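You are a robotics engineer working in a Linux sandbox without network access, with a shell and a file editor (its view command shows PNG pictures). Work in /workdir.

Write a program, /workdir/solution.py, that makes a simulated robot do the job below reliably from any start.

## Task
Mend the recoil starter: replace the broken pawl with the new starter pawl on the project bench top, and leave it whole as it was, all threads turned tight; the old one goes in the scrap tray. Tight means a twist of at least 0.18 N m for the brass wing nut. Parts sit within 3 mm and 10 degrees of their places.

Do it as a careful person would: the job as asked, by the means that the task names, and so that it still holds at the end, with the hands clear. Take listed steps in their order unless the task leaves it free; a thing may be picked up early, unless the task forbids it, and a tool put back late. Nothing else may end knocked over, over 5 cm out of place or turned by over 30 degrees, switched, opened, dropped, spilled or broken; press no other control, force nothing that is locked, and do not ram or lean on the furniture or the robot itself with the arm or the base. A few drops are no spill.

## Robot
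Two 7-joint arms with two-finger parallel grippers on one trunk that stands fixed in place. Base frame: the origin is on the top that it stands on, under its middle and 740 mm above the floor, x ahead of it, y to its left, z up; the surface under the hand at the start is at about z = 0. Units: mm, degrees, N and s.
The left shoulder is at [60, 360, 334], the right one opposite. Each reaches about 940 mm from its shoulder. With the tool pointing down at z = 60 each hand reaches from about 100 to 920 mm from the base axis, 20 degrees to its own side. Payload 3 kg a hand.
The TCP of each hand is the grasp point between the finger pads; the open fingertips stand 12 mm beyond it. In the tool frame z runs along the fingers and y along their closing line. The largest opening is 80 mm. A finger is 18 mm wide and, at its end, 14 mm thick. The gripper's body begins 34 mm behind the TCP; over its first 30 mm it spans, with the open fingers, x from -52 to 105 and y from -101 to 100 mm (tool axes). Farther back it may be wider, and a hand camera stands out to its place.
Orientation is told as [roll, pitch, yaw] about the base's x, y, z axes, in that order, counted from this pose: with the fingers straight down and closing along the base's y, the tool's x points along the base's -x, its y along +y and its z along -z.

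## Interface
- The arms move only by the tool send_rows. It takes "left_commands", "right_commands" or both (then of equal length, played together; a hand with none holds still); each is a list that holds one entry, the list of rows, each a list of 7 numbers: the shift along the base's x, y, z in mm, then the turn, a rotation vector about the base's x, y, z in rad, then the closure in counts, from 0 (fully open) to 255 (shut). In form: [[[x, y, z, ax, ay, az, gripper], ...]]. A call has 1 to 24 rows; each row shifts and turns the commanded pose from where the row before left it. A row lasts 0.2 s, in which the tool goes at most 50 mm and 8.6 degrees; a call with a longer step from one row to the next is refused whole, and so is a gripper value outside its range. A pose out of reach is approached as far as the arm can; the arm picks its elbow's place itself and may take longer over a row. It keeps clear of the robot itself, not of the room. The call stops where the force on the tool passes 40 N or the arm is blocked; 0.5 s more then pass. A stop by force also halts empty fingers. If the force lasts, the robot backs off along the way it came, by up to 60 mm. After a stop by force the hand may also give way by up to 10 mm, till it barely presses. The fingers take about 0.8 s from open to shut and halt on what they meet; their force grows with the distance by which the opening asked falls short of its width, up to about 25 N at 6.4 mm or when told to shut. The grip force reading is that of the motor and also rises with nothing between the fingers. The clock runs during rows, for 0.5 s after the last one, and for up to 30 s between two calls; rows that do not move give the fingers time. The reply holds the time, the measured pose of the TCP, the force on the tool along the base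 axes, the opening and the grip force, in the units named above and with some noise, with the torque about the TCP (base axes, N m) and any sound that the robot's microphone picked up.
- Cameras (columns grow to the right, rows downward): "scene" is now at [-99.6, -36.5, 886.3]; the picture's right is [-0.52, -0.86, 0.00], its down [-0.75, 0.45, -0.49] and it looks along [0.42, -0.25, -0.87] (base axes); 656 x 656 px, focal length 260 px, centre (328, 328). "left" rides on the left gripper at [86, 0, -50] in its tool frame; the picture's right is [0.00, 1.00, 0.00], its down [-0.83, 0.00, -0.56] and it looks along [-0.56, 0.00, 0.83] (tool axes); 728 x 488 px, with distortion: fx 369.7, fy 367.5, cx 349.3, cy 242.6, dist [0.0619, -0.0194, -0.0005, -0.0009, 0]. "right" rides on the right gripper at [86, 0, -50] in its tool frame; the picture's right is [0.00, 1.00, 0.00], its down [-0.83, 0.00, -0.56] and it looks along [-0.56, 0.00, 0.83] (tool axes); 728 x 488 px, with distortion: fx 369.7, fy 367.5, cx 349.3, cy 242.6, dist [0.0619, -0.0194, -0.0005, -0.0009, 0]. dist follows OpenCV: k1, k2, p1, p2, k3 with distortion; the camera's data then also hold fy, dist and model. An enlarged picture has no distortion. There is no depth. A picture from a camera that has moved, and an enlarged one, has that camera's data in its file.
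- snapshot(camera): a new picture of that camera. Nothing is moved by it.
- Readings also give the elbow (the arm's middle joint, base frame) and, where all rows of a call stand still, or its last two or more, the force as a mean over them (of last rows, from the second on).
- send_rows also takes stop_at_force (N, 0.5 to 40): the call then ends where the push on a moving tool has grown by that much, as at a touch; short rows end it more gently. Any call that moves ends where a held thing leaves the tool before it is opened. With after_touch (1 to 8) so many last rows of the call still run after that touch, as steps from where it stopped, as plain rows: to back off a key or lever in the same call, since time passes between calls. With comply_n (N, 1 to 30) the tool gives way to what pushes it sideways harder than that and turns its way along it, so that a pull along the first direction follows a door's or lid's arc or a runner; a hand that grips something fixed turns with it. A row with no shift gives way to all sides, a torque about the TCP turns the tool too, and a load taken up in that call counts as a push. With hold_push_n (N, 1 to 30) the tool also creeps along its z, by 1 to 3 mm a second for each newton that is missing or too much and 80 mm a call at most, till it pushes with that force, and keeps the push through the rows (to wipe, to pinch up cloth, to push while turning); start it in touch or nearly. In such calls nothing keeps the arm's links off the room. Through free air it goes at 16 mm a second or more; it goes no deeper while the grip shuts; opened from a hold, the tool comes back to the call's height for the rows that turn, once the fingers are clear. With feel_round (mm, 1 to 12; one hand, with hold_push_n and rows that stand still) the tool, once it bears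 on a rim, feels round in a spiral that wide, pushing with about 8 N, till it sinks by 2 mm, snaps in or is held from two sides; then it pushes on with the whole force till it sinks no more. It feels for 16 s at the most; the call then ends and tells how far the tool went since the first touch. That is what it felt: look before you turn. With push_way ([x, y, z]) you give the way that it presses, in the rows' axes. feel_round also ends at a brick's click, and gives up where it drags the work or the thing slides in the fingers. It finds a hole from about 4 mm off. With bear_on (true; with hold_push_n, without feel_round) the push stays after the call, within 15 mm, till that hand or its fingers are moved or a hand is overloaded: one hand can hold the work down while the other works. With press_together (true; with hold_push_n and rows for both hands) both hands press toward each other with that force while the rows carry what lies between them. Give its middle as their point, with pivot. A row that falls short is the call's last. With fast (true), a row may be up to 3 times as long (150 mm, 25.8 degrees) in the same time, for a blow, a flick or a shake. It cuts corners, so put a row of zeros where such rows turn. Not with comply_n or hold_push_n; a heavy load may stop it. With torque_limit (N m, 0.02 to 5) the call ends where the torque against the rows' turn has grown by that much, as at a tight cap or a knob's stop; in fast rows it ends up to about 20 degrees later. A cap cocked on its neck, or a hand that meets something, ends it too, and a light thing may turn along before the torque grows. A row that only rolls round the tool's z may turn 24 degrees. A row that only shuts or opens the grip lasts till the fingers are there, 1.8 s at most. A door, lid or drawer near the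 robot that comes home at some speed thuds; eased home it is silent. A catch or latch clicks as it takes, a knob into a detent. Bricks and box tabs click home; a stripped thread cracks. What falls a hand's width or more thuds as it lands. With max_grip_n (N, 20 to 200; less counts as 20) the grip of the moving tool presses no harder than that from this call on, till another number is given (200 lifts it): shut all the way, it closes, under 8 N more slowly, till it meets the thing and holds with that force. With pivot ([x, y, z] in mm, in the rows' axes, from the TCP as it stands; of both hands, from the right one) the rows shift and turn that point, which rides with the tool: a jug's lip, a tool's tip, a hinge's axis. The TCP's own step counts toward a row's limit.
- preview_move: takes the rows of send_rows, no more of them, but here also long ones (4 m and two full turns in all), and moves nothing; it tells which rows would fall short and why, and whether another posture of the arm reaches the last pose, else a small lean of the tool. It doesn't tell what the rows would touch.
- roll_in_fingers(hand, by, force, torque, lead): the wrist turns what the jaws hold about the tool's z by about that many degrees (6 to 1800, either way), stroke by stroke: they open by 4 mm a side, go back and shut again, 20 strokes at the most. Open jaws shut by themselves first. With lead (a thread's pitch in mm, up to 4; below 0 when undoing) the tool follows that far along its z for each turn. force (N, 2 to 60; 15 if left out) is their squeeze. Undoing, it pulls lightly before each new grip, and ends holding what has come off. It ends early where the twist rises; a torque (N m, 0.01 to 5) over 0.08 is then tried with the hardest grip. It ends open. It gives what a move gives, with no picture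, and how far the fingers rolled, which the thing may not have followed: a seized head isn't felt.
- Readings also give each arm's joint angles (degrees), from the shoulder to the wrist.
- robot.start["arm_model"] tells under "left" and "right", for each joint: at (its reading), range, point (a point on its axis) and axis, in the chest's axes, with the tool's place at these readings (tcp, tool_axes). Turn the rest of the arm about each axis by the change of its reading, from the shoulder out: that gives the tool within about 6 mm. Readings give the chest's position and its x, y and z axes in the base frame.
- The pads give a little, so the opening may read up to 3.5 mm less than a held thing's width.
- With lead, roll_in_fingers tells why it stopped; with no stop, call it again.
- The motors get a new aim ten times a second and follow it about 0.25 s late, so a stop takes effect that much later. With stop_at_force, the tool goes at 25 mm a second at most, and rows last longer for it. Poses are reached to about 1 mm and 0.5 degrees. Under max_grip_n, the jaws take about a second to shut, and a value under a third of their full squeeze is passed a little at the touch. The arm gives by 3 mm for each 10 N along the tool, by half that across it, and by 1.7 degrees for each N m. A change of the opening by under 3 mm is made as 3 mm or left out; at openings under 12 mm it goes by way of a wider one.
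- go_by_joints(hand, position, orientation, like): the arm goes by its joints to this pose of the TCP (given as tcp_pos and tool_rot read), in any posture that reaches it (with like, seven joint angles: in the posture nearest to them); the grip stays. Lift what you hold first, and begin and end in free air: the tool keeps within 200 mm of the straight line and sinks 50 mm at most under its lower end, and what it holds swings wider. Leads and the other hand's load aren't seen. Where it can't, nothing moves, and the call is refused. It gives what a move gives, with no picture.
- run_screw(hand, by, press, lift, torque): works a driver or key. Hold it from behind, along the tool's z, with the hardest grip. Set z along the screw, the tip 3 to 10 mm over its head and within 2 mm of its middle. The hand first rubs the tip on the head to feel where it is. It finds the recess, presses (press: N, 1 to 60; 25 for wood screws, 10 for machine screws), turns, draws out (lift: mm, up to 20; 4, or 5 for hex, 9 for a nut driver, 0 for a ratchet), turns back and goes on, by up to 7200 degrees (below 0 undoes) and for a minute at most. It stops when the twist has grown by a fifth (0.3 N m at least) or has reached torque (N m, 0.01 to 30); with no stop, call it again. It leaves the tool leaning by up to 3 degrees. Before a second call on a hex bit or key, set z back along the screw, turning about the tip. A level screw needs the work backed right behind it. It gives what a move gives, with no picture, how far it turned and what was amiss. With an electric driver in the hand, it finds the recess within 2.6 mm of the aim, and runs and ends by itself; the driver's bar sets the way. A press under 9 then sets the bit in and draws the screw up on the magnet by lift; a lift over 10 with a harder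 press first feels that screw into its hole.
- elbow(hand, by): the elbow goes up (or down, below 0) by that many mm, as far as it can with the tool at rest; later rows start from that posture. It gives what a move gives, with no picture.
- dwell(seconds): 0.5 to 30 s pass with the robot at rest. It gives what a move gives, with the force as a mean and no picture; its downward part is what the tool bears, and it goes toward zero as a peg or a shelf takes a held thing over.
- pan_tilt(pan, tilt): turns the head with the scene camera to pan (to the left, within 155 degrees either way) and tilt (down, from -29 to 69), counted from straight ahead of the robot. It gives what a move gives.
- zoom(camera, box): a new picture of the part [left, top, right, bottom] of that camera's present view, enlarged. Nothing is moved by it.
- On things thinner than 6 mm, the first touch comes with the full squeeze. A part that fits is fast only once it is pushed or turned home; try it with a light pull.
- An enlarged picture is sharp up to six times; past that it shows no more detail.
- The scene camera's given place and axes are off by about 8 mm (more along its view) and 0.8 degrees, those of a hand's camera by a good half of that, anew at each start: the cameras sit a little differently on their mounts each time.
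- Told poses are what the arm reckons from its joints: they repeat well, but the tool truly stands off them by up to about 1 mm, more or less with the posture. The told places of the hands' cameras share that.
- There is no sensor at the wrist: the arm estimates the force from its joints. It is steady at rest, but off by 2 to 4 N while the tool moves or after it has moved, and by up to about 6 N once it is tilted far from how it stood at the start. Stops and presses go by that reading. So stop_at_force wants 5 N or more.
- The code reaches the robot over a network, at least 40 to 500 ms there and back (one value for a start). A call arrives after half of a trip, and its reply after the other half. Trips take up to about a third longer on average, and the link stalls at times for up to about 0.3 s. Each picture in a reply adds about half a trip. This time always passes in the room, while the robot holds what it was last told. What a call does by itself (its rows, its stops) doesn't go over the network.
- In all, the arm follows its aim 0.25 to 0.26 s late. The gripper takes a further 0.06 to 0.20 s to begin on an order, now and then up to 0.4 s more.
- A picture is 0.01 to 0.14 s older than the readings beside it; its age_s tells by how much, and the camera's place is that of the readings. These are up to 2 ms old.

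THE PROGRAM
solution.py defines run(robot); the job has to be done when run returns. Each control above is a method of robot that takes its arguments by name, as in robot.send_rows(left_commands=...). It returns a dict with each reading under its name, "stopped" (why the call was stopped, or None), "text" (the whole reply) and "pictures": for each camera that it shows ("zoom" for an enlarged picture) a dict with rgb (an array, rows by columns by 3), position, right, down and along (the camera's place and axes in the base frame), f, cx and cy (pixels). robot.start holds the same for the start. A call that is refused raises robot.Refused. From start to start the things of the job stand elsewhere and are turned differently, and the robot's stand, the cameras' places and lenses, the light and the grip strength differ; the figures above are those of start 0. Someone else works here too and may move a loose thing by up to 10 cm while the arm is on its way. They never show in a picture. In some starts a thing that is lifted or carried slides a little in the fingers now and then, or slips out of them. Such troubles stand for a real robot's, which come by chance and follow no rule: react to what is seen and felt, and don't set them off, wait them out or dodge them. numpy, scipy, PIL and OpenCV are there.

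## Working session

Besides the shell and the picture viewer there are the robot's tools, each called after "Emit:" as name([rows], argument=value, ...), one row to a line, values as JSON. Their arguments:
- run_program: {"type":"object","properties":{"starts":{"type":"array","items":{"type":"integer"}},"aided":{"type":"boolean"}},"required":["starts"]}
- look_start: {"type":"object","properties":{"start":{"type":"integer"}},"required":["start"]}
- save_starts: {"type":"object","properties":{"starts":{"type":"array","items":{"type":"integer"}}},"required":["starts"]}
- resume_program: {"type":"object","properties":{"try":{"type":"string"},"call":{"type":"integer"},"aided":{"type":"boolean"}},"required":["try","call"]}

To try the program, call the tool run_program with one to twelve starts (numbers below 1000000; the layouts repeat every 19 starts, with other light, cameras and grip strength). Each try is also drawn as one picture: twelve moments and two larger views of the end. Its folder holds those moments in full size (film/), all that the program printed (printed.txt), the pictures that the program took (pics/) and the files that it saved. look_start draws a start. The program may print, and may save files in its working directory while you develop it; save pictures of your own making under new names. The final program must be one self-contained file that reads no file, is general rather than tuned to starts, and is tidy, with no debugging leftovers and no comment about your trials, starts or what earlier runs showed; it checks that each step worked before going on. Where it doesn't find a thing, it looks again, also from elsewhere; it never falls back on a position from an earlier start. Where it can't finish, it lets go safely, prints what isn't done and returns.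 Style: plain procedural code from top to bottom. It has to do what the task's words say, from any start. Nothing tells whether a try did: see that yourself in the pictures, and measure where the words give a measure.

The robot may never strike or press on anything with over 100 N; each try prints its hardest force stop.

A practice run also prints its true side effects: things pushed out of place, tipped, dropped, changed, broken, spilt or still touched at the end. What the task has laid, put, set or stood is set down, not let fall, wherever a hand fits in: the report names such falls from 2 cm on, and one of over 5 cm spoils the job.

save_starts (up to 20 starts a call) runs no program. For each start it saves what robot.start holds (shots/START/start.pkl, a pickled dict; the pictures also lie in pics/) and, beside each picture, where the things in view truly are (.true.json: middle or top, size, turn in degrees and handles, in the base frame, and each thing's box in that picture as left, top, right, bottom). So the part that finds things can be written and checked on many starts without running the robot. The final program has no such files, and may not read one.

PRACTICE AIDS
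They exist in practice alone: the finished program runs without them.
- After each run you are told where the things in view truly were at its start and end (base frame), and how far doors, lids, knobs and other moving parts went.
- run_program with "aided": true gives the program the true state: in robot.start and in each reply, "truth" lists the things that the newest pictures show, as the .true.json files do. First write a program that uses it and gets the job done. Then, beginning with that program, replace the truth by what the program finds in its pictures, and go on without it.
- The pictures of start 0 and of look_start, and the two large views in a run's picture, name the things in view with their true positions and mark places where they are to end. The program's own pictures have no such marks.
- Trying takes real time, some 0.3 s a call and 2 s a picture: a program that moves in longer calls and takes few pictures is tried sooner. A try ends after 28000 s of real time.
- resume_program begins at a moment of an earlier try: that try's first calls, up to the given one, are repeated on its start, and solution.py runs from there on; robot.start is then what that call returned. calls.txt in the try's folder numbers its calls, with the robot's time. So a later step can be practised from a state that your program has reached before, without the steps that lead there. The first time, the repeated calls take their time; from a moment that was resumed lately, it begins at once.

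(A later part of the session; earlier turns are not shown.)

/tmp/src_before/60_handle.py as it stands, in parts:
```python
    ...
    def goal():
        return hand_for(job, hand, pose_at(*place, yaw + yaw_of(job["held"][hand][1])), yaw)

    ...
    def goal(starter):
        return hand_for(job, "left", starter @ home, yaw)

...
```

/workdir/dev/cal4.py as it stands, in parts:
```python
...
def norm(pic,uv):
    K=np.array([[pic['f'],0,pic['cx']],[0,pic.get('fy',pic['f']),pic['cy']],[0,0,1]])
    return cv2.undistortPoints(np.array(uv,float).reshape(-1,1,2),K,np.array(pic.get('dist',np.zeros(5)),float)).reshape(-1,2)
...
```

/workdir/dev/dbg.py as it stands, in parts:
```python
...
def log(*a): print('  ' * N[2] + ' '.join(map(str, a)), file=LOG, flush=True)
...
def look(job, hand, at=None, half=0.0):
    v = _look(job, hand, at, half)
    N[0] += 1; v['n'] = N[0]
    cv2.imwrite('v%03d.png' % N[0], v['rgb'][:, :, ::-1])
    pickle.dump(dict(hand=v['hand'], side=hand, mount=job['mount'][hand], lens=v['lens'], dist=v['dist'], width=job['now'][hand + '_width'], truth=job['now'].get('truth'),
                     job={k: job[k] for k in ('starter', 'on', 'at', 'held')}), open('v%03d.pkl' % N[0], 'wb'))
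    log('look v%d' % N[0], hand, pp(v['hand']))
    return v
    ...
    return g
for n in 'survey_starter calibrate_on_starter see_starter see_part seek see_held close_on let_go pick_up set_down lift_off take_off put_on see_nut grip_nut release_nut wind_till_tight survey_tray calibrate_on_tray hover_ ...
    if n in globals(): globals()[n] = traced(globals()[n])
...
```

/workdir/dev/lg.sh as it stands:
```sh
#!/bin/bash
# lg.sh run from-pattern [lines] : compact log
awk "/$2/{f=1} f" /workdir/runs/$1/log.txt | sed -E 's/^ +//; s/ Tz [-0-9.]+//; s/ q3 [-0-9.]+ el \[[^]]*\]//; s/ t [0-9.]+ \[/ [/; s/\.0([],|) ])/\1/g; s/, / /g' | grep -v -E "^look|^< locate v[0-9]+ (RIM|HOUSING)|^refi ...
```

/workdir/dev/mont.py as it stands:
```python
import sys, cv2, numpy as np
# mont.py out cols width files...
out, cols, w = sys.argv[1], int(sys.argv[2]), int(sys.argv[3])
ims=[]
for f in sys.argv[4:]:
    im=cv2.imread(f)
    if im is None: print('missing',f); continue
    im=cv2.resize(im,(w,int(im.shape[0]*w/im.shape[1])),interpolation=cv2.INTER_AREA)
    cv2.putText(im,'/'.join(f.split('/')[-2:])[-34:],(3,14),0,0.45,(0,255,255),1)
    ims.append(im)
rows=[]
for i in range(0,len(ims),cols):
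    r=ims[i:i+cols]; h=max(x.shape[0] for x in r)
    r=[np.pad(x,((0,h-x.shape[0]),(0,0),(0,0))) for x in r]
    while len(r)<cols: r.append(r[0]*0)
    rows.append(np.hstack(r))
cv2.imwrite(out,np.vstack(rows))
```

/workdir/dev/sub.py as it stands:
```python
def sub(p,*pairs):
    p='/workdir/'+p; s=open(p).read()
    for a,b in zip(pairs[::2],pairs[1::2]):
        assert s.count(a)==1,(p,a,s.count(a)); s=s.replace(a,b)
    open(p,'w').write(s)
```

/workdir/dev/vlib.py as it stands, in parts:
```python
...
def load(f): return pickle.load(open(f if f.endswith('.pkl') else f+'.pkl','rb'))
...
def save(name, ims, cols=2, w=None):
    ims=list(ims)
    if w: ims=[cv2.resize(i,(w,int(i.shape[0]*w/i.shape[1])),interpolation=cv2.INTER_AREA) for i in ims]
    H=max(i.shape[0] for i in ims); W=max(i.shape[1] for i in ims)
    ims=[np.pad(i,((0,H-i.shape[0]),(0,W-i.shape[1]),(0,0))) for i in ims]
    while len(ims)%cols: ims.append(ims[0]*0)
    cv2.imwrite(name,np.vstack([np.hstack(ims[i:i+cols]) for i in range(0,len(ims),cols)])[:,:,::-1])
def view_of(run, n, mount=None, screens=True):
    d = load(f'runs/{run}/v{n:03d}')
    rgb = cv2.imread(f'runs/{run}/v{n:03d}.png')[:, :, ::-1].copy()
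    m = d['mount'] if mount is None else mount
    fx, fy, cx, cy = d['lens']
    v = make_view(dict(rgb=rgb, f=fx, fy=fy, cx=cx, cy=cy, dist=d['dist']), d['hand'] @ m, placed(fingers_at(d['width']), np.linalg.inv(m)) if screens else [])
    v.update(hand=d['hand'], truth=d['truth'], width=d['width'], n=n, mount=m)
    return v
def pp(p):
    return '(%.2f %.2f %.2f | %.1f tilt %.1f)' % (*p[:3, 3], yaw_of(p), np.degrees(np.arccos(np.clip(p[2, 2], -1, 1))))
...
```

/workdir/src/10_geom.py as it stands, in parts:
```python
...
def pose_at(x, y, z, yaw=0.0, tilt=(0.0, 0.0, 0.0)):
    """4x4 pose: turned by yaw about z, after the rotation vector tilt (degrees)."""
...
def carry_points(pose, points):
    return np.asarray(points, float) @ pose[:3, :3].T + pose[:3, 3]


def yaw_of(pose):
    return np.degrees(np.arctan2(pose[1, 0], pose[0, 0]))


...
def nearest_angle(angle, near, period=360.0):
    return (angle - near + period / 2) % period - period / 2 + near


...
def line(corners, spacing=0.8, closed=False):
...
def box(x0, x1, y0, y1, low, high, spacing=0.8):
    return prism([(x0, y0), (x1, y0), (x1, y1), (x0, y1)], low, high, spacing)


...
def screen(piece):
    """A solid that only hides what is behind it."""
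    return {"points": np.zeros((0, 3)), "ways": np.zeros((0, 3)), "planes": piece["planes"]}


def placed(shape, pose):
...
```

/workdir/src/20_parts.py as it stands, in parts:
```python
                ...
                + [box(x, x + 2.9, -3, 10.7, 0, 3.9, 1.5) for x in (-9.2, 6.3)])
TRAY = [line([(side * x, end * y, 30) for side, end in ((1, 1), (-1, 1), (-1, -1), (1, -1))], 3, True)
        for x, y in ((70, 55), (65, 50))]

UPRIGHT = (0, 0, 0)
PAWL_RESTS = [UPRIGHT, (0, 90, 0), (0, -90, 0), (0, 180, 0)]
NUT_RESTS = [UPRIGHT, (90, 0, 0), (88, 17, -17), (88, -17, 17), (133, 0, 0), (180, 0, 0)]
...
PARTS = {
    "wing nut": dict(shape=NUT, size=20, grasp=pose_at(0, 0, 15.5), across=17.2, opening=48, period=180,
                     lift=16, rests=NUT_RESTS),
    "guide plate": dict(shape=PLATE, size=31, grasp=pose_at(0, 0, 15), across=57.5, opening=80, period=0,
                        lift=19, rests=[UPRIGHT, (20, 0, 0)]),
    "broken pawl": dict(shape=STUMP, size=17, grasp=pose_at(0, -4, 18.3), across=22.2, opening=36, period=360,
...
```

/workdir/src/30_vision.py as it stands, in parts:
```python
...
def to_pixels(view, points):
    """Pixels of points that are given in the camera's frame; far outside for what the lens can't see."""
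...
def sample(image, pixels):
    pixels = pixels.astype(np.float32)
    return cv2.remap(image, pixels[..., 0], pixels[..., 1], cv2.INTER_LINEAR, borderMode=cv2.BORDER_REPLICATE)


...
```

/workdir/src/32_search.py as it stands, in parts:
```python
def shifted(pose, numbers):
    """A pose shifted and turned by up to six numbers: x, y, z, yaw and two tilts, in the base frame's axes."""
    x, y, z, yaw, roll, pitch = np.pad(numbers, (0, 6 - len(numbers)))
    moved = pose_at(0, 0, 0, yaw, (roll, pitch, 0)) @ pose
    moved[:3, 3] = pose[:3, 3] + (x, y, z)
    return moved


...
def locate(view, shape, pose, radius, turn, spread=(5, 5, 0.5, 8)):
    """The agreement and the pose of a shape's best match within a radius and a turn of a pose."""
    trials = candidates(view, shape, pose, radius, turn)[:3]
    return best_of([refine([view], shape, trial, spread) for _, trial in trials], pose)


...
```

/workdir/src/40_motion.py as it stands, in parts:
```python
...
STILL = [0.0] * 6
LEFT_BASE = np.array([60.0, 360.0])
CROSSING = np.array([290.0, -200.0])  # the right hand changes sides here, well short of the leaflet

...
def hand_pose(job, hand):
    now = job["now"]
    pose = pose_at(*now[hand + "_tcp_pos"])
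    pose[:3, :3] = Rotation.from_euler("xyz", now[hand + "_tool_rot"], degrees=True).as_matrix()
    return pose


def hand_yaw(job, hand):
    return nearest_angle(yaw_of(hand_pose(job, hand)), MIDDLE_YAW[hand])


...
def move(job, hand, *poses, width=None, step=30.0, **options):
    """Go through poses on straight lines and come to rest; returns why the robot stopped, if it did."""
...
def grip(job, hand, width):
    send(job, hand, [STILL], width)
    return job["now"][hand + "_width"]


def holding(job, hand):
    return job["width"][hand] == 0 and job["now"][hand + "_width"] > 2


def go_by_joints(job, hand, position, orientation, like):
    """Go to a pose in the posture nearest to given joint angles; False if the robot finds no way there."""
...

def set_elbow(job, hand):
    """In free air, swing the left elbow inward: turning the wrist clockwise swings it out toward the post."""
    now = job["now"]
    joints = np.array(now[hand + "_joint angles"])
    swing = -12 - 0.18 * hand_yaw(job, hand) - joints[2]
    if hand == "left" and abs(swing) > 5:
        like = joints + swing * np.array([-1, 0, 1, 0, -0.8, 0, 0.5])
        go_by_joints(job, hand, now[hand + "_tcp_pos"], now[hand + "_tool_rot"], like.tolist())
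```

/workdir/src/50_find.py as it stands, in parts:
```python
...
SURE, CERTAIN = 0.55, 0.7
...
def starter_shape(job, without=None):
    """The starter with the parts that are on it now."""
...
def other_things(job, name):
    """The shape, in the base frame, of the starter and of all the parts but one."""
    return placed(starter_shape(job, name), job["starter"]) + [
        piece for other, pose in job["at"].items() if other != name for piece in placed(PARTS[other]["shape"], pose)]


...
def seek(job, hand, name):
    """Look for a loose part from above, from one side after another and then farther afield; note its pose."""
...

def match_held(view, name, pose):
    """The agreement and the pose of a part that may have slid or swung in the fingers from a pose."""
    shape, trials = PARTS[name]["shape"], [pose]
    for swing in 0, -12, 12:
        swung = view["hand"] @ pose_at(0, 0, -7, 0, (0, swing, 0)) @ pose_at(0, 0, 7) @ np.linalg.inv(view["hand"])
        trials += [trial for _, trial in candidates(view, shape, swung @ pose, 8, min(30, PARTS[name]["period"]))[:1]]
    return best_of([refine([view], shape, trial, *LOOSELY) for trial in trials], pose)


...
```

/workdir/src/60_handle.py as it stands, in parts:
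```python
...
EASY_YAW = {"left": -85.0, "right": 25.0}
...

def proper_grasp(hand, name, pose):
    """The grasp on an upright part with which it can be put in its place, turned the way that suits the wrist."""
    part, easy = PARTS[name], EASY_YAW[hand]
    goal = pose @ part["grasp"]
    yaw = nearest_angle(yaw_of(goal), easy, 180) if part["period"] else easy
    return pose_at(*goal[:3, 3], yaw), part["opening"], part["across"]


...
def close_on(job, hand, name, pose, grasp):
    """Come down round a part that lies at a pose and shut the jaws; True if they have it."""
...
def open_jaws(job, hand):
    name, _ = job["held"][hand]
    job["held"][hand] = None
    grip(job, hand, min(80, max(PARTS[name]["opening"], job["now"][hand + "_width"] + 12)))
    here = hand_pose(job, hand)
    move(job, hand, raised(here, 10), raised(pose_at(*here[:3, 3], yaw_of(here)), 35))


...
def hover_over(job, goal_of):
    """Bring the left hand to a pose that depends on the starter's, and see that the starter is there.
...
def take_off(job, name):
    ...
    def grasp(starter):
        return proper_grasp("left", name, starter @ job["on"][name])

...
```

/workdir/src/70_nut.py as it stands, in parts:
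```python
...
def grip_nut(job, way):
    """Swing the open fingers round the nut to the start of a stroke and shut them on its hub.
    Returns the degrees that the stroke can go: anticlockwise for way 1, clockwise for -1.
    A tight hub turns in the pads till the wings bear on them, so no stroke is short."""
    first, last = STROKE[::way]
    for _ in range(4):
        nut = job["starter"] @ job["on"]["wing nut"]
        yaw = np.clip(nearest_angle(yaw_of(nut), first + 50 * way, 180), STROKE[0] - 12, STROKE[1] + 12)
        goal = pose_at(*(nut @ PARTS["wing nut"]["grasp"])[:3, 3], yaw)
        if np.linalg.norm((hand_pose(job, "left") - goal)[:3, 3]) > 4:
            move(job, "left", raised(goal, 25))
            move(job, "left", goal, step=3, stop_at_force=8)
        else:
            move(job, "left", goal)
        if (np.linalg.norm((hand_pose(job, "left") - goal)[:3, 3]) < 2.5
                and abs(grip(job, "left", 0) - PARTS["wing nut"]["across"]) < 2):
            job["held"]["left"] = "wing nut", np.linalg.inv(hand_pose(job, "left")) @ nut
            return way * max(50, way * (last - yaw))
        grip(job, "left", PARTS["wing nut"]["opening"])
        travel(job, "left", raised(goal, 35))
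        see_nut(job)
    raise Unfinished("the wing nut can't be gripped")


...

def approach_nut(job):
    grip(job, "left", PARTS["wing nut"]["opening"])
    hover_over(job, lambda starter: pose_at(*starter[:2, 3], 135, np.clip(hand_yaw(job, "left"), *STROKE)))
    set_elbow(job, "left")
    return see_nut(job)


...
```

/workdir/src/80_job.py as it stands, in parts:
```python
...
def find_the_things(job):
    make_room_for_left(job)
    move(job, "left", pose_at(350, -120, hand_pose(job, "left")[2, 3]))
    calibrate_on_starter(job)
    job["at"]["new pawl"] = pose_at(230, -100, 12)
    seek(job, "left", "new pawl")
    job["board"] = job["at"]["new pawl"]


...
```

```bash
cd /workdir && python3 - <<'E'
exec(open('dev/sub.py').read())
sub('src/40_motion.py',
'LEFT_BASE = np.array([60.0, 360.0])\n', 'LEFT_BASE, RIGHT_BASE = np.array([60.0, 360.0]), np.array([60.0, -360.0])\n',
'''def set_elbow(job, hand):
    """In free air, swing the left elbow inward: turning the wrist clockwise swings it out toward the post."""
    now = job["now"]
    joints = np.array(now[hand + "_joint angles"])
    swing = -12 - 0.18 * hand_yaw(job, hand) - joints[2]
    if hand == "left" and abs(swing) > 5:
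        like = joints + swing * np.array([-1, 0, 1, 0, -0.8, 0, 0.5])
        go_by_joints(job, hand, now[hand + "_tcp_pos"], now[hand + "_tool_rot"], like.tolist())
''', '''def elbow_strayed(job):
    """By how many degrees the left elbow has swung out toward the post, beyond what the wrist's turn asks for."""
    return job["now"]["left_joint angles"][2] + 12 + 0.18 * hand_yaw(job, "left")


def set_elbow(job, hand):
    """In free air, swing the left elbow back to its place."""
    now = job["now"]
    if hand == "left" and abs(elbow_strayed(job)) > 5:
        like = now["left_joint angles"] - elbow_strayed(job) * np.array([-1, 0, 1, 0, -0.8, 0, 0.5])
        go_by_joints(job, hand, now["left_tcp_pos"], now["left_tool_rot"], like.tolist())
''')
sub('src/70_nut.py',
'''        goal = pose_at(*(nut @ PARTS["wing nut"]["grasp"])[:3, 3], yaw)
        if np.linalg''', '''        goal = pose_at(*(nut @ PARTS["wing nut"]["grasp"])[:3, 3], yaw)
        if elbow_strayed(job) > 12:
            move(job, "left", pose_at(*goal[:2, 3], 135, hand_yaw(job, "left")))
            set_elbow(job, "left")
        if np.linalg''',
'''        if (np.linalg.norm((hand_pose(job, "left") - goal)[:3, 3]) < 2.5
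''', '''        if (np.linalg.norm((hand_pose(job, "left") - goal)[:3, 3]) < 2.5 and abs(hand_yaw(job, "left") - yaw) < 4
''',
'''def approach_nut(job):
''', '''def slide_starter_clear(job):
    """A starter that stands so near the right arm's foot that the left hand has no room to turn over it
    is slid a little away, by its guide plate."""
    for _ in range(3):
        away = job["starter"][:2, 3] - RIGHT_BASE
        if np.linalg.norm(away) > 220:
            return
        grip(job, "left", 80)
        hover_over(job, lambda starter: pose_at(*starter[:2, 3], 135, -135))
        plate = job["starter"] @ job["on"]["guide plate"]
        if close_on(job, "left", "guide plate", plate, proper_grasp("left", "guide plate", plate, -135)):
            before = hand_pose(job, "left")
            move(job, "left", shifted(before, away * (230 / np.linalg.norm(away) - 1)), step=2, stop_at_force=20)
            job["starter"] = shifted(job["starter"], (hand_pose(job, "left") - before)[:2, 3])
            open_jaws(job, "left")
            hover_over(job, lambda starter: pose_at(*starter[:2, 3], 135, -135))


def approach_nut(job):
    slide_starter_clear(job)
''')
sub('src/60_handle.py',
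'''def proper_grasp(hand, name, pose):
    """The grasp on an upright part with which it can be put in its place, turned the way that suits the wrist."""
    part, easy = PARTS[name], EASY_YAW[hand]
''', '''def proper_grasp(name, pose, easy):
    """The grasp on an upright part with which it can be put in its place, at the hand's yaw nearest to an easy one."""
    part = PARTS[name]
''',
'proper_grasp(hand, name, pose)\n', 'proper_grasp(name, pose, EASY_YAW[hand])\n',
'proper_grasp("left", name, starter @ job["on"][name])', 'proper_grasp(name, starter @ job["on"][name], EASY_YAW["left"])')
sub('src/70_nut.py', 'proper_grasp("left", "guide plate", plate, -135)', 'proper_grasp("guide plate", plate, -135)')
sub('src/20_parts.py',
'''TRAY = [line([(side * x, end * y, 30) for side, end in ((1, 1), (-1, 1), (-1, -1), (1, -1))], 3, True)
        for x, y in ((70, 55), (65, 50))]
''', '''TRAY_EDGES = [line([(x, y, z), (-x, y, z), (-x, -y, z), (x, -y, z)], 3, True)
              for x, y, z in ((70, 55, 30), (65, 50, 30), (70, 55, 0), (65, 50, 4))]
TRAY = TRAY_EDGES[:2]
TRAY_WALLS = [screen(box(*wall, 0, 30)) for wall in ((-70, 70, 50, 55), (-70, 70, -55, -50), (65, 70, -55, 55),
                                                     (-70, -65, -55, 55))]
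''')
E
grep -n "parts board" -r shots/0/pics/*.true.json | head -2 | cut -c1-100; python3 - <<'E'
import json,glob
for s in range(19):
    d={}
    for f in glob.glob(f'/workdir/shots/{s}/pics/*.true.json'):
        j=json.load(open(f))
        for t in (j if isinstance(j,list) else j.get('things',[])):
            if 'centre' in t: d[t['name']]=t
    print(s,[(k,d[k]['centre'],d[k]['yaw'],d[k]['size']) for k in ('parts board','starter pawl') if k in d])
E
grep -h "TRUTH parts board\|TRUTH starter pawl \[[12][0-9][0-9].0, -[01][0-9]*.0, 18" runs/024_start{12,29,3,5,6,7,33}/log.txt | head -30; ls runs/024_start3/v00[6-9].png
```

```text
0 [('starter pawl', [169.0, -102.0, 18.0], -44.0, [11.0, 31.0, 11.0])]
1 [('starter pawl', [168.0, -109.0, 18.0], -48.0, [11.0, 31.0, 11.0])]
2 [('starter pawl', [152.0, -124.0, 18.0], -66.0, [11.0, 31.0, 11.0])]
3 [('starter pawl', [146.0, -118.0, 18.0], -43.0, [11.0, 31.0, 11.0])]
4 [('parts board', [182.0, -112.0, 6.0], -35.0, [110.0, 100.0, 12.0]), ('starter pawl', [185.0, -107.0, 18.0], -35.0, [11.0, 31.0, 11.0])]
5 [('starter pawl', [205.0, -129.0, 18.0], -45.0, [11.0, 31.0, 11.0])]
6 [('starter pawl', [183.0, -133.0, 18.0], -51.0, [11.0, 31.0, 11.0])]
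7 [('parts board', [178.0, -116.0, 6.0], -43.0, [110.0, 100.0, 12.0]), ('starter pawl', [182.0, -112.0, 18.0], -43.0, [11.0, 31.0, 11.0])]
8 [('parts board', [171.0, -118.0, 6.0], -36.0, [110.0, 100.0, 12.0]), ('starter pawl', [174.0, -113.0, 18.0], -36.0, [11.0, 31.0, 11.0])]
9 [('parts board', [210.0, -138.0, 6.0], -38.0, [110.0, 100.0, 12.0]), ('starter pawl', [214.0, -134.0, 18.0], -38.0, [11.0, 31.0, 11.0])]
10 [('starter pawl', [165.0, -101.0, 18.0], -42.0, [11.0, 31.0, 11.0])]
11 [('starter pawl', [148.0, -121.0, 18.0], -51.0, [11.0, 31.0, 11.0])]
12 [('parts board', [136.0, -126.0, 6.0], -61.0, [110.0, 100.0, 12.0]), ('starter pawl', [141.0, -123.0, 18.0], -61.0, [11.0, 31.0, 11.0])]
13 [('starter pawl', [162.0, -140.0, 18.0], -50.0, [11.0, 31.0, 11.0])]
14 [('starter pawl', [174.0, -99.0, 18.0], -42.0, [11.0, 31.0, 11.0])]
15 [('parts board', [179.0, -111.0, 6.0], -50.0, [110.0, 100.0, 12.0]), ('starter pawl', [184.0, -107.0, 18.0], -50.0, [11.0, 31.0, 11.0])]
16 [('starter pawl', [195.0, -161.0, 18.0], -35.0, [11.0, 31.0, 11.0])]
17 [('starter pawl', [175.0, -109.0, 18.0], -57.0, [11.0, 31.0, 11.0])]
18 []
      TRUTH starter pawl [141.0, -123.0, 18.0] -61.0 0
      TRUTH parts board [136.0, -126.0, 6.0] -61.0 0
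      TRUTH starter pawl [165.0, -101.0, 18.0] -42.0 0
      TRUTH parts board [161.0, -105.0, 6.0] -42.0 0
      TRUTH starter pawl [146.0, -118.0, 18.0] -43.0 0
      TRUTH parts board [142.0, -123.0, 6.0] -43.0 0
      TRUTH starter pawl [205.0, -129.0, 18.0] -45.0 0
      TRUTH parts board [201.0, -133.0, 6.0] -45.0 0
      TRUTH starter pawl [183.0, -133.0, 18.0] -51.0 0
      TRUTH parts board [179.0, -137.0, 6.0] -51.0 0
      TRUTH starter pawl [182.0, -112.0, 18.0] -43.0 0
      TRUTH parts board [178.0, -116.0, 6.0] -43.0 0
      TRUTH parts board [170.0, -104.0, 6.0] -42.0 0
runs/024_start3/v006.png
runs/024_start3/v007.png
runs/024_start3/v008.png
runs/024_start3/v009.png
```

```bash
cd /workdir && dev/lg.sh 024_start3 "> seek" 12; python3 dev/mont.py /tmp/m.png 3 500 runs/024_start{3,12,5,6,7,33}/v007.png
```

```text
> seek left new pawl
< in_reach left (221.5 -81.9 190|-65 t0) = True 
send#19 l 19 [221.9 -81.8 189.2] [0.2 -0.3 -65.1] F [-0.1 0 0.1] w 80 
TRUTH broken pawl [295 -327 55] -68 0
< match_part v8 new pawl (144 -121 6|-41.5 t0) 10 = [0.95 (145.9 -117.8 12.2|-42.9 t0)] 
< scan left new pawl v7 (230 -100 12|0 t0) = [0.95 (145.9 -117.8 12.2|-42.9 t0)] 
< seek  = None (145.9 -117.8 12.2|-42.9 t0)
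===== open_the_starter after call 21
> unscrew_nut 
send#22 l 1 [221.9 -81.8 189.1] [0.2 -0.3 -64.7] F [-0.2 0.7 0.6] w 48 
send#23 l 12 [287.1 -297.1 135.3] [0.3 0.2 -64.8] F [0 0.8 -0.1] w 48 
< see_starter  = v9 (287 -297 -0.2|-68.2 t0)
```

View /tmp/m.png

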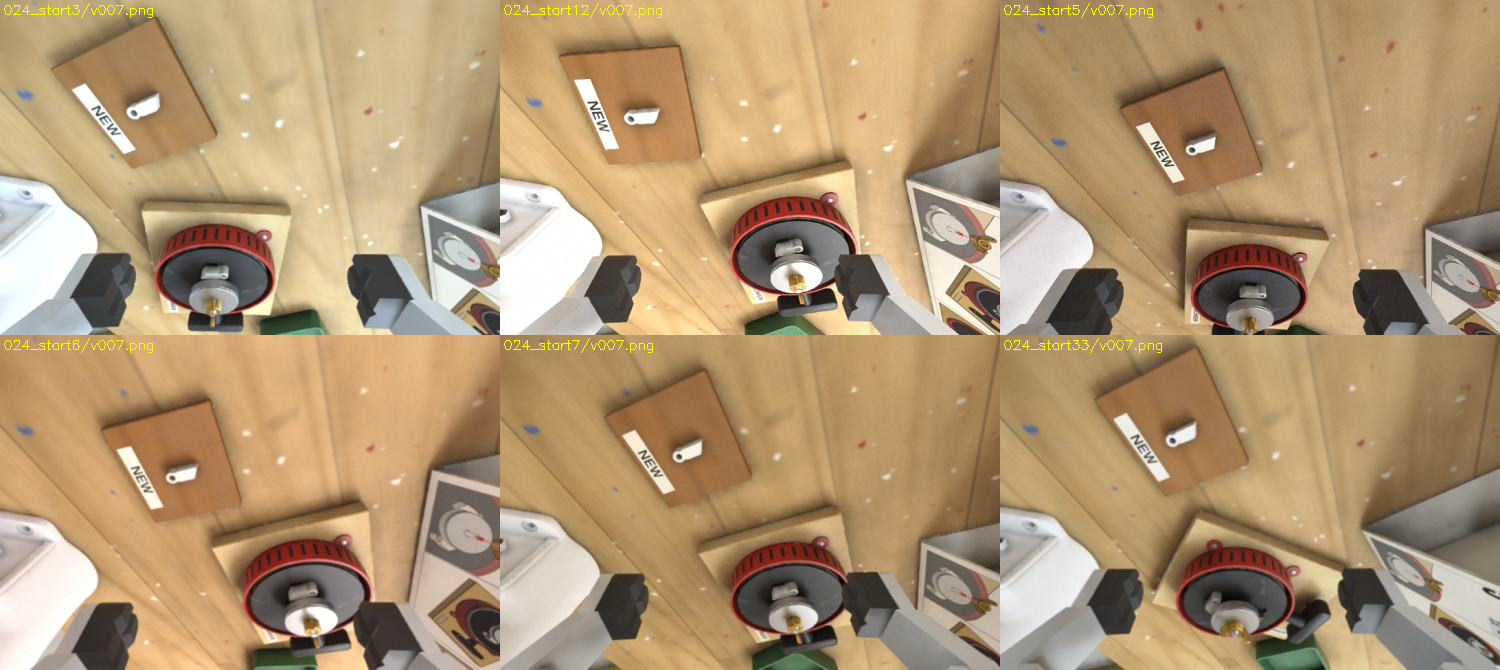

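```bash
cd /workdir && cat dev/vlib.py | head -40; cat dev/q6.py
```

```text
import glob, pickle, os
src=''.join(open(f).read()+'\n\n' for f in sorted(glob.glob('/workdir/src/*.py')))
exec(compile(src,'solution','exec'))
np.set_printoptions(precision=2,suppress=True,linewidth=200)
def load(f): return pickle.load(open(f if f.endswith('.pkl') else f+'.pkl','rb'))
def told(pic):
    F=np.eye(4); F[:3,:3]=np.stack([pic['right'],pic['down'],pic['along']],1); F[:3,3]=pic['position']; return F
def draw(view, shape, pose, im=None, col=(0,255,0), k=1):
    im = view['rgb'].copy() if im is None else im
    _,px,_,_=outline_in(view,shape,np.linalg.inv(view['frame'])@pose)
    for u,v in px: cv2.circle(im,(int(round(u*16)),int(round(v*16))),12,col,-1,cv2.LINE_AA,4)
    return im
def save(name, ims, cols=2, w=None):
    ims=list(ims)
    if w: ims=[cv2.resize(i,(w,int(i.shape[0]*w/i.shape[1])),interpolation=cv2.INTER_AREA) for i in ims]
    H=max(i.shape[0] for i in ims); W=max(i.shape[1] for i in ims)
    ims=[np.pad(i,((0,H-i.shape[0]),(0,W-i.shape[1]),(0,0))) for i in ims]
    while len(ims)%cols: ims.append(ims[0]*0)
    cv2.imwrite(name,np.vstack([np.hstack(ims[i:i+cols]) for i in range(0,len(ims),cols)])[:,:,::-1])
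def view_of(run, n, mount=None, screens=True):
    d = load(f'runs/{run}/v{n:03d}')
    rgb = cv2.imread(f'runs/{run}/v{n:03d}.png')[:, :, ::-1].copy()
    m = d['mount'] if mount is None else mount
    fx, fy, cx, cy = d['lens']
    v = make_view(dict(rgb=rgb, f=fx, fy=fy, cx=cx, cy=cy, dist=d['dist']), d['hand'] @ m, placed(fingers_at(d['width']), np.linalg.inv(m)) if screens else [])
    v.update(hand=d['hand'], truth=d['truth'], width=d['width'], n=n, mount=m)
    return v
def pp(p):
    return '(%.2f %.2f %.2f | %.1f tilt %.1f)' % (*p[:3, 3], yaw_of(p), np.degrees(np.arccos(np.clip(p[2, 2], -1, 1))))
def fit_ring(V, P, R, z, scr=(), reach=(1.0,.6,.4,.3), xy=False):
    sh=[ring(R,0,max(.4,R/25))]
    def terms(y):
        o=[]
        for v,p in zip(V,P):
            C=np.linalg.inv(v['frame'])@p
            o.append((dict(v,screens=v['screens']+placed(scr,C)),sh,C@pose_at(y[2],y[3],y[1])@np.diag([y[0]/R,y[0]/R,1,1])))
        return o
    return fit_edges(terms,[R,z,0,0],[1,1]+[1 if xy else 1e-3]*2,reach)
def tri(obs):
    A=np.zeros((3,3)); b=np.zeros(3); rays=[]
exec(open('/workdir/dev/vlib.py').read())
import sys,time
# match_part on saved close views: run:n:name:x,y,z
for a in sys.argv[1:]:
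    run,n,name,xyz=a.split(':'); n=int(n); name=name.replace('_',' ')
    v=view_of(run,n); j=load(f'runs/{run}/v{n:03d}')['job']
    v=behind(v,starter_shape(j),j['starter']); t=time.time()
    s,p=match_part(j,v,name,pose_at(*map(float,xyz.split(','))),10)
    print(a,'%.2f'%s,pp(p),'%.1fs'%(time.time()-t))
```

```bash
cd /workdir && cat > dev/q7.py <<'E'
exec(open('/workdir/dev/vlib.py').read())
import time
NB=[box(-55,55,-50,50,0,12,3)]
ims=[]
for run in '024_start3 024_start12 024_start5 024_start6 024_start7 024_start33'.split():
    v=view_of(run,7); j=load(f'runs/{run}/v009')['job']; p=j['at']['new pawl']; t=time.time()
    s,b=locate(v,NB,shifted(pose_at(*p[:2,3],0,yaw_of(p)),[15,20,0,25]),70,90)
    print(run,'%.2f'%s,pp(b),pp(np.linalg.inv(b)@p),'%.1fs'%(time.time()-t))
    g=np.arange(-70,70,0.35); xs,ys=np.meshgrid(g,-g)
    px=to_pixels(v,carry_points(np.linalg.inv(v['frame'])@pose_at(*b[:2,3],0,nearest_angle(yaw_of(b),yaw_of(p),180)),np.c_[xs.ravel(),ys.ravel(),np.full(xs.size,12)])).reshape(*xs.shape,2)
    im=sample(v['rgb'],px)
    for k in range(-60,61,10):
        c=int((k+70)/.35); cv2.line(im,(c,0),(c,8),(0,0,0)); cv2.line(im,(0,c),(8,c),(0,0,0))
    ims.append(im)
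save('/tmp/m.png',ims,3)
E
python3 dev/q7.py
```

```text
024_start3 0.82 (141.45 -122.27 -0.54 | -42.7 tilt 0.0) (0.22 6.26 12.73 | -0.2 tilt 0.0) 3.3s
024_start12 0.83 (137.18 -126.14 -0.77 | -60.6 tilt 0.0) (-0.26 6.56 12.91 | -0.6 tilt 0.0) 1.6s
024_start5 0.81 (201.38 -135.25 -0.44 | -44.7 tilt 0.0) (0.02 6.91 12.48 | -0.0 tilt 0.0) 3.4s
024_start6 0.81 (178.58 -137.81 -0.47 | -50.5 tilt 0.0) (-0.13 7.05 12.54 | 0.2 tilt 0.0) 3.3s
024_start7 0.74 (178.80 -116.67 -0.04 | -42.6 tilt 0.0) (-0.62 6.93 12.13 | 0.4 tilt 0.0) 1.7s
024_start33 0.74 (171.04 -105.13 -0.04 | -41.5 tilt 0.0) (-0.94 6.54 12.19 | 0.1 tilt 0.0) 1.6s
```

View /tmp/m.png

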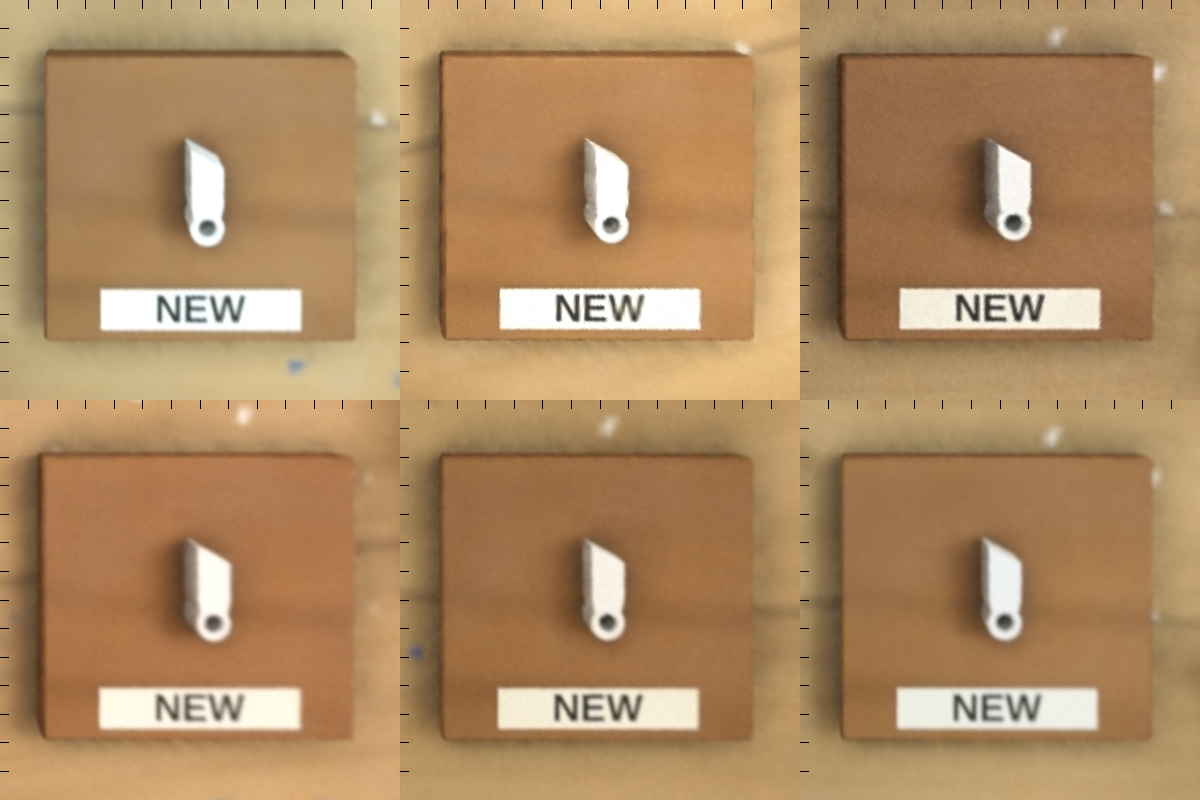

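```bash
cd /workdir && python3 - <<'E'
exec(open('dev/sub.py').read())
sub('src/20_parts.py',
'''
UPRIGHT = (0, 0, 0)''', '''PARTS_BOARD = [box(-55, 55, -50, 50, 0, 12, 2.5),
               line([(35, -31, 12.1), (-35, -31, 12.1), (-35, -45.5, 12.1), (35, -45.5, 12.1)], 2.5, True)]

UPRIGHT = (0, 0, 0)''')
sub('src/50_find.py',
'''    """The shape, in the base frame, of the starter and of all the parts but one."""
    return placed(starter_shape(job, name), job["starter"]) + [
        piece for other, pose in job["at"].items() if other != name for piece in placed(PARTS[other]["shape"], pose)]
''', '''    """The shape, in the base frame, of all that has been found so far, but for one part."""
    things = [(starter_shape(job, name), job["starter"]), (PARTS_BOARD, job["board"]),
              (TRAY_EDGES + TRAY_WALLS, job["tray"])]
    things += [(PARTS[other]["shape"], pose) for other, pose in job["at"].items() if other != name]
    return [piece for shape, pose in things if pose is not None for piece in placed(shape, pose)]
''',
'''def match_held(''', '''def survey_board(job):
    """Find the new pawl, and the parts board round it."""
    job["at"]["new pawl"] = pose_at(230, -100, 12)
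    seek(job, "left", "new pawl")
    near = pose_at(*job["at"]["new pawl"][:2, 3], 0, yaw_of(job["at"]["new pawl"]))
    score, pose = locate(look(job, "left"), PARTS_BOARD, near, 70, 180)
    job["board"] = pose_at(*pose[:2, 3], 0, yaw_of(pose)) if score > SURE else near


def match_held(''')
sub('src/80_job.py',
'''    job["at"]["new pawl"] = pose_at(230, -100, 12)
    seek(job, "left", "new pawl")
    job["board"] = job["at"]["new pawl"]
''', '''    survey_board(job)
''')
E
cat > dev/chaos.py <<'E'
# ---- development: let parts fall on purpose, to practise the recovery
import random, zlib
CH = dict(rng=None, plan={}, p=0.33, salt=1, only=None)
_send2 = send
def send(job, hand, rows, width=None, **o):
    if CH['rng'] is None: CH['rng'] = random.Random(zlib.crc32(job['robot'].start['pictures']['scene']['rgb'].tobytes()) + CH['salt'])
    names = []; f = sys._getframe()
    while f: names.append(f.f_code.co_name); f = f.f_back
    if job['held'][hand] and holding(job, hand) and width in (None, 0) and not {'turn_nut', 'slide_starter_clear', 'stand_back'} & set(names):
        name = job['held'][hand][0]
        key = (name, 'put_on' in names, 'scrap_the_broken_pawl' in names)
        if key not in CH['plan']:
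            on = CH['rng'].random() < CH['p'] and (not CH['only'] or name in CH['only'])
            CH['plan'][key] = PARTS[name]['lift'] + CH['rng'].randint(2, 30 if key[1] or key[2] else 19) if on else 10 ** 6
        k = CH['plan'][key]
        CH['plan'][key] -= len(rows)
        if 0 <= k < len(rows) and not (name == 'wing nut' and 'wing nut' in job['on']):
            log('CHAOS', key, 'row', k, 'of', len(rows))
            if k: _send2(job, hand, rows[:k], width, **o)
            _send2(job, hand, rows[k:k + 2], min(80, job['now'][hand + '_width'] + 9))
            _send2(job, hand, [STILL] * 2)
            _send2(job, hand, [STILL], 0)
            return 'the held thing left the tool'
    return _send2(job, hand, rows, width, **o)
E
sed -i "s/set_right stand_back'/set_right stand_back slide_starter_clear'/" dev/dbg.py
dev/mk.sh dev/dbg.py dev/chaos.py
```

```text
(no output)
```

Emit:
run_program(starts=[19,13,17,18,15,4,8,2], aided=true)

```text
start 19: the program ran to its end; ended at 384 s after 198 calls; force stops 0; side effects: none; picture: runs/026_start19/film.png
truly, at the start (base frame, mm): recoil starter middle [277.0, -308.0, 44.0], turned -21.0 degrees; guide plate middle [257.0, -300.0, 68.0], turned -21.0 degrees; starter pawl middle [169.0, -102.0, 18.0], turned -44.0 degrees; scrap tray inside top [485.0, -452.0, 4.0], turned -55.0 degrees; scrap tray middle [485.0, -452.0, 15.0], turned -55.0 degrees; leaflet middle [663.0, -190.0, 133.0], turned -57.0 degrees; parts board middle [165.0, -106.0, 6.0], turned -44.0 degrees
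truly, at the end (base frame, mm): recoil starter middle [296.0, -302.0, 44.0], turned -23.0 degrees; starter pawl middle [247.0, -281.0, 55.0], turned 158.0 degrees; guide plate middle [260.0, -21.0, 6.0], turned -22.0 degrees; starter pawl middle [169.0, -102.0, 18.0], turned -44.0 degrees; brass wing nut middle [280.0, -100.0, 9.0], turned -86.0 degrees; broken pawl middle [303.0, -309.0, 55.0], turned -24.0 degrees; scrap tray inside top [485.0, -452.0, 4.0], turned -55.0 degrees; parts board middle [165.0, -106.0, 6.0], turned -44.0 degrees; scrap tray middle [485.0, -452.0, 15.0], turned -55.0 degrees; leaflet middle [663.0, -190.0, 133.0], turned -57.0 degrees
Stopped, as the broken pawl is out of the left hand's reach. Not done: swap the pawl, close the starter, scrap the broken pawl.

start 13: the program ran to its end; ended at 803 s after 390 calls; force stops 0; side effects: none; picture: runs/026_start13/film.png
truly, at the start (base frame, mm): recoil starter middle [336.0, -270.0, 44.0], turned -67.0 degrees; guide plate middle [327.0, -250.0, 68.0], turned -67.0 degrees; starter pawl middle [162.0, -140.0, 18.0], turned -50.0 degrees; brass wing nut middle [327.0, -250.0, 83.0], turned -67.0 degrees; broken pawl middle [336.0, -280.0, 55.0], turned -67.0 degrees; scrap tray inside top [494.0, -463.0, 4.0], turned -37.0 degrees; leaflet middle [646.0, -165.0, 133.0], turned -54.0 degrees; scrap tray middle [494.0, -463.0, 15.0], turned -37.0 degrees
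truly, at the end (base frame, mm): recoil starter middle [213.0, -88.0, 56.0], turned -53.0 degrees; starter pawl middle [181.0, -44.0, 65.0], turned 119.0 degrees; guide plate middle [245.0, -58.0, 69.0], turned -82.0 degrees; starter pawl middle [218.0, -94.0, 67.0], turned -50.0 degrees; scrap tray inside top [494.0, -463.0, 4.0], turned -37.0 degrees; parts board middle [150.0, -148.0, 6.0], turned -50.0 degrees; leaflet middle [646.0, -165.0, 133.0], turned -54.0 degrees
Stopped, as the starter can't be made out. Not done: close the starter, scrap the broken pawl.

start 17: the program ran to its end; ended at 414 s after 212 calls; force stops 0; side effects: none; picture: runs/026_start17/film.png
truly, at the start (base frame, mm): recoil starter middle [372.0, -229.0, 44.0], turned -17.0 degrees; starter pawl middle [321.0, -214.0, 55.0], turned 163.0 degrees; guide plate middle [351.0, -223.0, 68.0], turned -17.0 degrees; starter pawl middle [175.0, -109.0, 18.0], turned -57.0 degrees; scrap tray inside top [518.0, -444.0, 4.0], turned -64.0 degrees; leaflet middle [638.0, -114.0, 133.0], turned -52.0 degrees; scrap tray middle [518.0, -444.0, 15.0], turned -64.0 degrees
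truly, at the end (base frame, mm): recoil starter middle [372.0, -228.0, 44.0], turned -17.0 degrees; starter pawl middle [321.0, -213.0, 55.0], turned 163.0 degrees; guide plate middle [280.0, 30.0, 6.0], turned -16.0 degrees; starter pawl middle [175.0, -109.0, 18.0], turned -57.0 degrees; brass wing nut middle [270.0, -60.0, 9.0], turned 94.0 degrees; broken pawl middle [266.0, -148.0, 6.0], turned 177.0 degrees; scrap tray inside top [518.0, -444.0, 4.0], turned -64.0 degrees; parts board middle [170.0, -112.0, 6.0], turned -57.0 degrees; leaflet middle [638.0, -114.0, 133.0], turned -52.0 degrees; scrap tray middle [518.0, -444.0, 15.0], turned -64.0 degrees
Stopped, as the broken pawl can't be picked up. Not done: swap the pawl, close the starter, scrap the broken pawl.

start 18: the program ran to its end; ended at 859 s after 459 calls; force stops 0; side effects: none; picture: runs/026_start18/film.png
truly, at the start (base frame, mm): recoil starter middle [285.0, -326.0, 44.0], turned -34.0 degrees; guide plate middle [267.0, -314.0, 68.0], turned -34.0 degrees; scrap tray inside top [476.0, -466.0, 4.0], turned -39.0 degrees; leaflet middle [668.0, -167.0, 133.0], turned -56.0 degrees; scrap tray middle [476.0, -466.0, 15.0], turned -39.0 degrees
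truly, at the end (base frame, mm): recoil starter middle [297.0, -323.0, 44.0], turned -34.0 degrees; starter pawl middle [253.0, -294.0, 55.0], turned 146.0 degrees; guide plate middle [280.0, -311.0, 68.0], turned -82.0 degrees; brass wing nut middle [279.0, -311.0, 83.0], turned 146.0 degrees; broken pawl middle [474.0, -467.0, 10.0], turned 171.0 degrees; scrap tray inside top [476.0, -466.0, 4.0], turned -39.0 degrees; scrap tray middle [476.0, -466.0, 15.0], turned -39.0 degrees; leaflet middle [668.0, -167.0, 133.0], turned -56.0 degrees
The wing nut is tight, at about 0.71 N m.
Done: the new pawl is in, the starter is closed and the broken pawl lies in the scrap tray.

start 15: the program ran to its end; ended at 887 s after 463 calls; force stops 0; side effects: none; picture: runs/026_start15/film.png
truly, at the start (base frame, mm): recoil starter middle [276.0, -317.0, 44.0], turned -62.0 degrees; starter pawl middle [252.0, -270.0, 55.0], turned 118.0 degrees; guide plate middle [266.0, -297.0, 68.0], turned -62.0 degrees; starter pawl middle [184.0, -107.0, 18.0], turned -50.0 degrees; brass wing nut middle [266.0, -297.0, 83.0], turned -62.0 degrees; scrap tray inside top [516.0, -435.0, 4.0], turned -58.0 degrees; scrap tray middle [516.0, -435.0, 15.0], turned -58.0 degrees; leaflet middle [648.0, -140.0, 133.0], turned -35.0 degrees; parts board middle [179.0, -111.0, 6.0], turned -50.0 degrees
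truly, at the end (base frame, mm): recoil starter middle [286.0, -313.0, 44.0], turned -62.0 degrees; starter pawl middle [261.0, -266.0, 55.0], turned 116.0 degrees; guide plate middle [275.0, -294.0, 68.0], turned -58.0 degrees; brass wing nut middle [276.0, -294.0, 83.0], turned -54.0 degrees; broken pawl middle [517.0, -435.0, 10.0], turned 178.0 degrees; scrap tray inside top [516.0, -435.0, 4.0], turned -58.0 degrees; scrap tray middle [516.0, -435.0, 15.0], turned -58.0 degrees; leaflet middle [648.0, -140.0, 133.0], turned -35.0 degrees
The wing nut is tight, at about 0.32 N m.
Done: the new pawl is in, the starter is closed and the broken pawl lies in the scrap tray.

start 4: the program ran to its end; ended at 2075 s after 970 calls; force stops 0; side effects: none; picture: runs/026_start4/film.png
truly, at the start (base frame, mm): recoil starter middle [385.0, -194.0, 44.0], turned -42.0 degrees; starter pawl middle [345.0, -158.0, 55.0], turned 138.0 degrees; guide plate middle [368.0, -179.0, 68.0], turned -42.0 degrees; starter pawl middle [185.0, -107.0, 18.0], turned -35.0 degrees; brass wing nut middle [368.0, -179.0, 83.0], turned -42.0 degrees; broken pawl middle [389.0, -203.0, 55.0], turned -42.0 degrees; scrap tray inside top [486.0, -448.0, 4.0], turned -41.0 degrees; scrap tray middle [486.0, -448.0, 15.0], turned -41.0 degrees; leaflet middle [677.0, -175.0, 133.0], turned -42.0 degrees; parts board middle [182.0, -112.0, 6.0], turned -35.0 degrees
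truly, at the end (base frame, mm): 
Stopped, as the guide plate won't go on. Not done: close the starter, scrap the broken pawl.

start 8: the program ran to its end; ended at 566 s after 280 calls; force stops 1, the hardest at 40 N; side effects: none; picture: runs/026_start8/film.png
truly, at the start (base frame, mm): recoil starter middle [383.0, -215.0, 44.0], turned -28.0 degrees; starter pawl middle [336.0, -190.0, 55.0], turned 152.0 degrees; guide plate middle [363.0, -205.0, 68.0], turned -28.0 degrees; starter pawl middle [174.0, -113.0, 18.0], turned -36.0 degrees; brass wing nut middle [363.0, -205.0, 83.0], turned -28.0 degrees; broken pawl middle [389.0, -223.0, 55.0], turned -28.0 degrees; scrap tray inside top [492.0, -447.0, 4.0], turned -35.0 degrees; scrap tray middle [492.0, -447.0, 15.0], turned -35.0 degrees; leaflet middle [636.0, -121.0, 133.0], turned -42.0 degrees; parts board middle [171.0, -118.0, 6.0], turned -36.0 degrees
truly, at the end (base frame, mm): recoil starter middle [203.0, -41.0, 57.0], turned -1.0 degrees; starter pawl middle [149.0, -39.0, 64.0], turned 176.0 degrees; guide plate middle [241.0, -61.0, 74.0], turned 75.0 degrees; starter pawl middle [211.0, -40.0, 68.0], turned 1.0 degrees; scrap tray inside top [492.0, -447.0, 4.0], turned -35.0 degrees; parts board middle [172.0, -121.0, 6.0], turned -37.0 degrees; leaflet middle [636.0, -121.0, 133.0], turned -42.0 degrees
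Stopped, as the starter can't be made out. Not done: close the starter, scrap the broken pawl.

start 2: the program ran to its end; ended at 367 s after 174 calls; force stops 0; side effects: none; picture: runs/026_start2/film.png
truly, at the start (base frame, mm): recoil starter middle [391.0, -205.0, 44.0], turned -68.0 degrees; guide plate middle [383.0, -185.0, 68.0], turned -68.0 degrees; starter pawl middle [152.0, -124.0, 18.0], turned -66.0 degrees; brass wing nut middle [383.0, -185.0, 83.0], turned -68.0 degrees; broken pawl middle [390.0, -215.0, 55.0], turned -68.0 degrees; scrap tray inside top [493.0, -466.0, 4.0], turned -44.0 degrees; scrap tray middle [493.0, -466.0, 15.0], turned -44.0 degrees; leaflet middle [636.0, -113.0, 133.0], turned -45.0 degrees
truly, at the end (base frame, mm): recoil starter middle [397.0, -212.0, 44.0], turned -69.0 degrees; starter pawl middle [378.0, -163.0, 55.0], turned 113.0 degrees; guide plate middle [388.0, -171.0, 75.0], turned -52.0 degrees; starter pawl middle [152.0, -124.0, 18.0], turned -66.0 degrees; brass wing nut middle [251.0, -60.0, 9.0], turned -85.0 degrees; broken pawl middle [396.0, -222.0, 55.0], turned -66.0 degrees; scrap tray inside top [493.0, -466.0, 4.0], turned -44.0 degrees; parts board middle [146.0, -126.0, 6.0], turned -66.0 degrees; leaflet middle [636.0, -113.0, 133.0], turned -45.0 degrees; scrap tray middle [493.0, -466.0, 15.0], turned -44.0 degrees
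Stopped, as the guide plate can't be picked up. Not done: open the starter, swap the pawl, close the starter, scrap the broken pawl.
```

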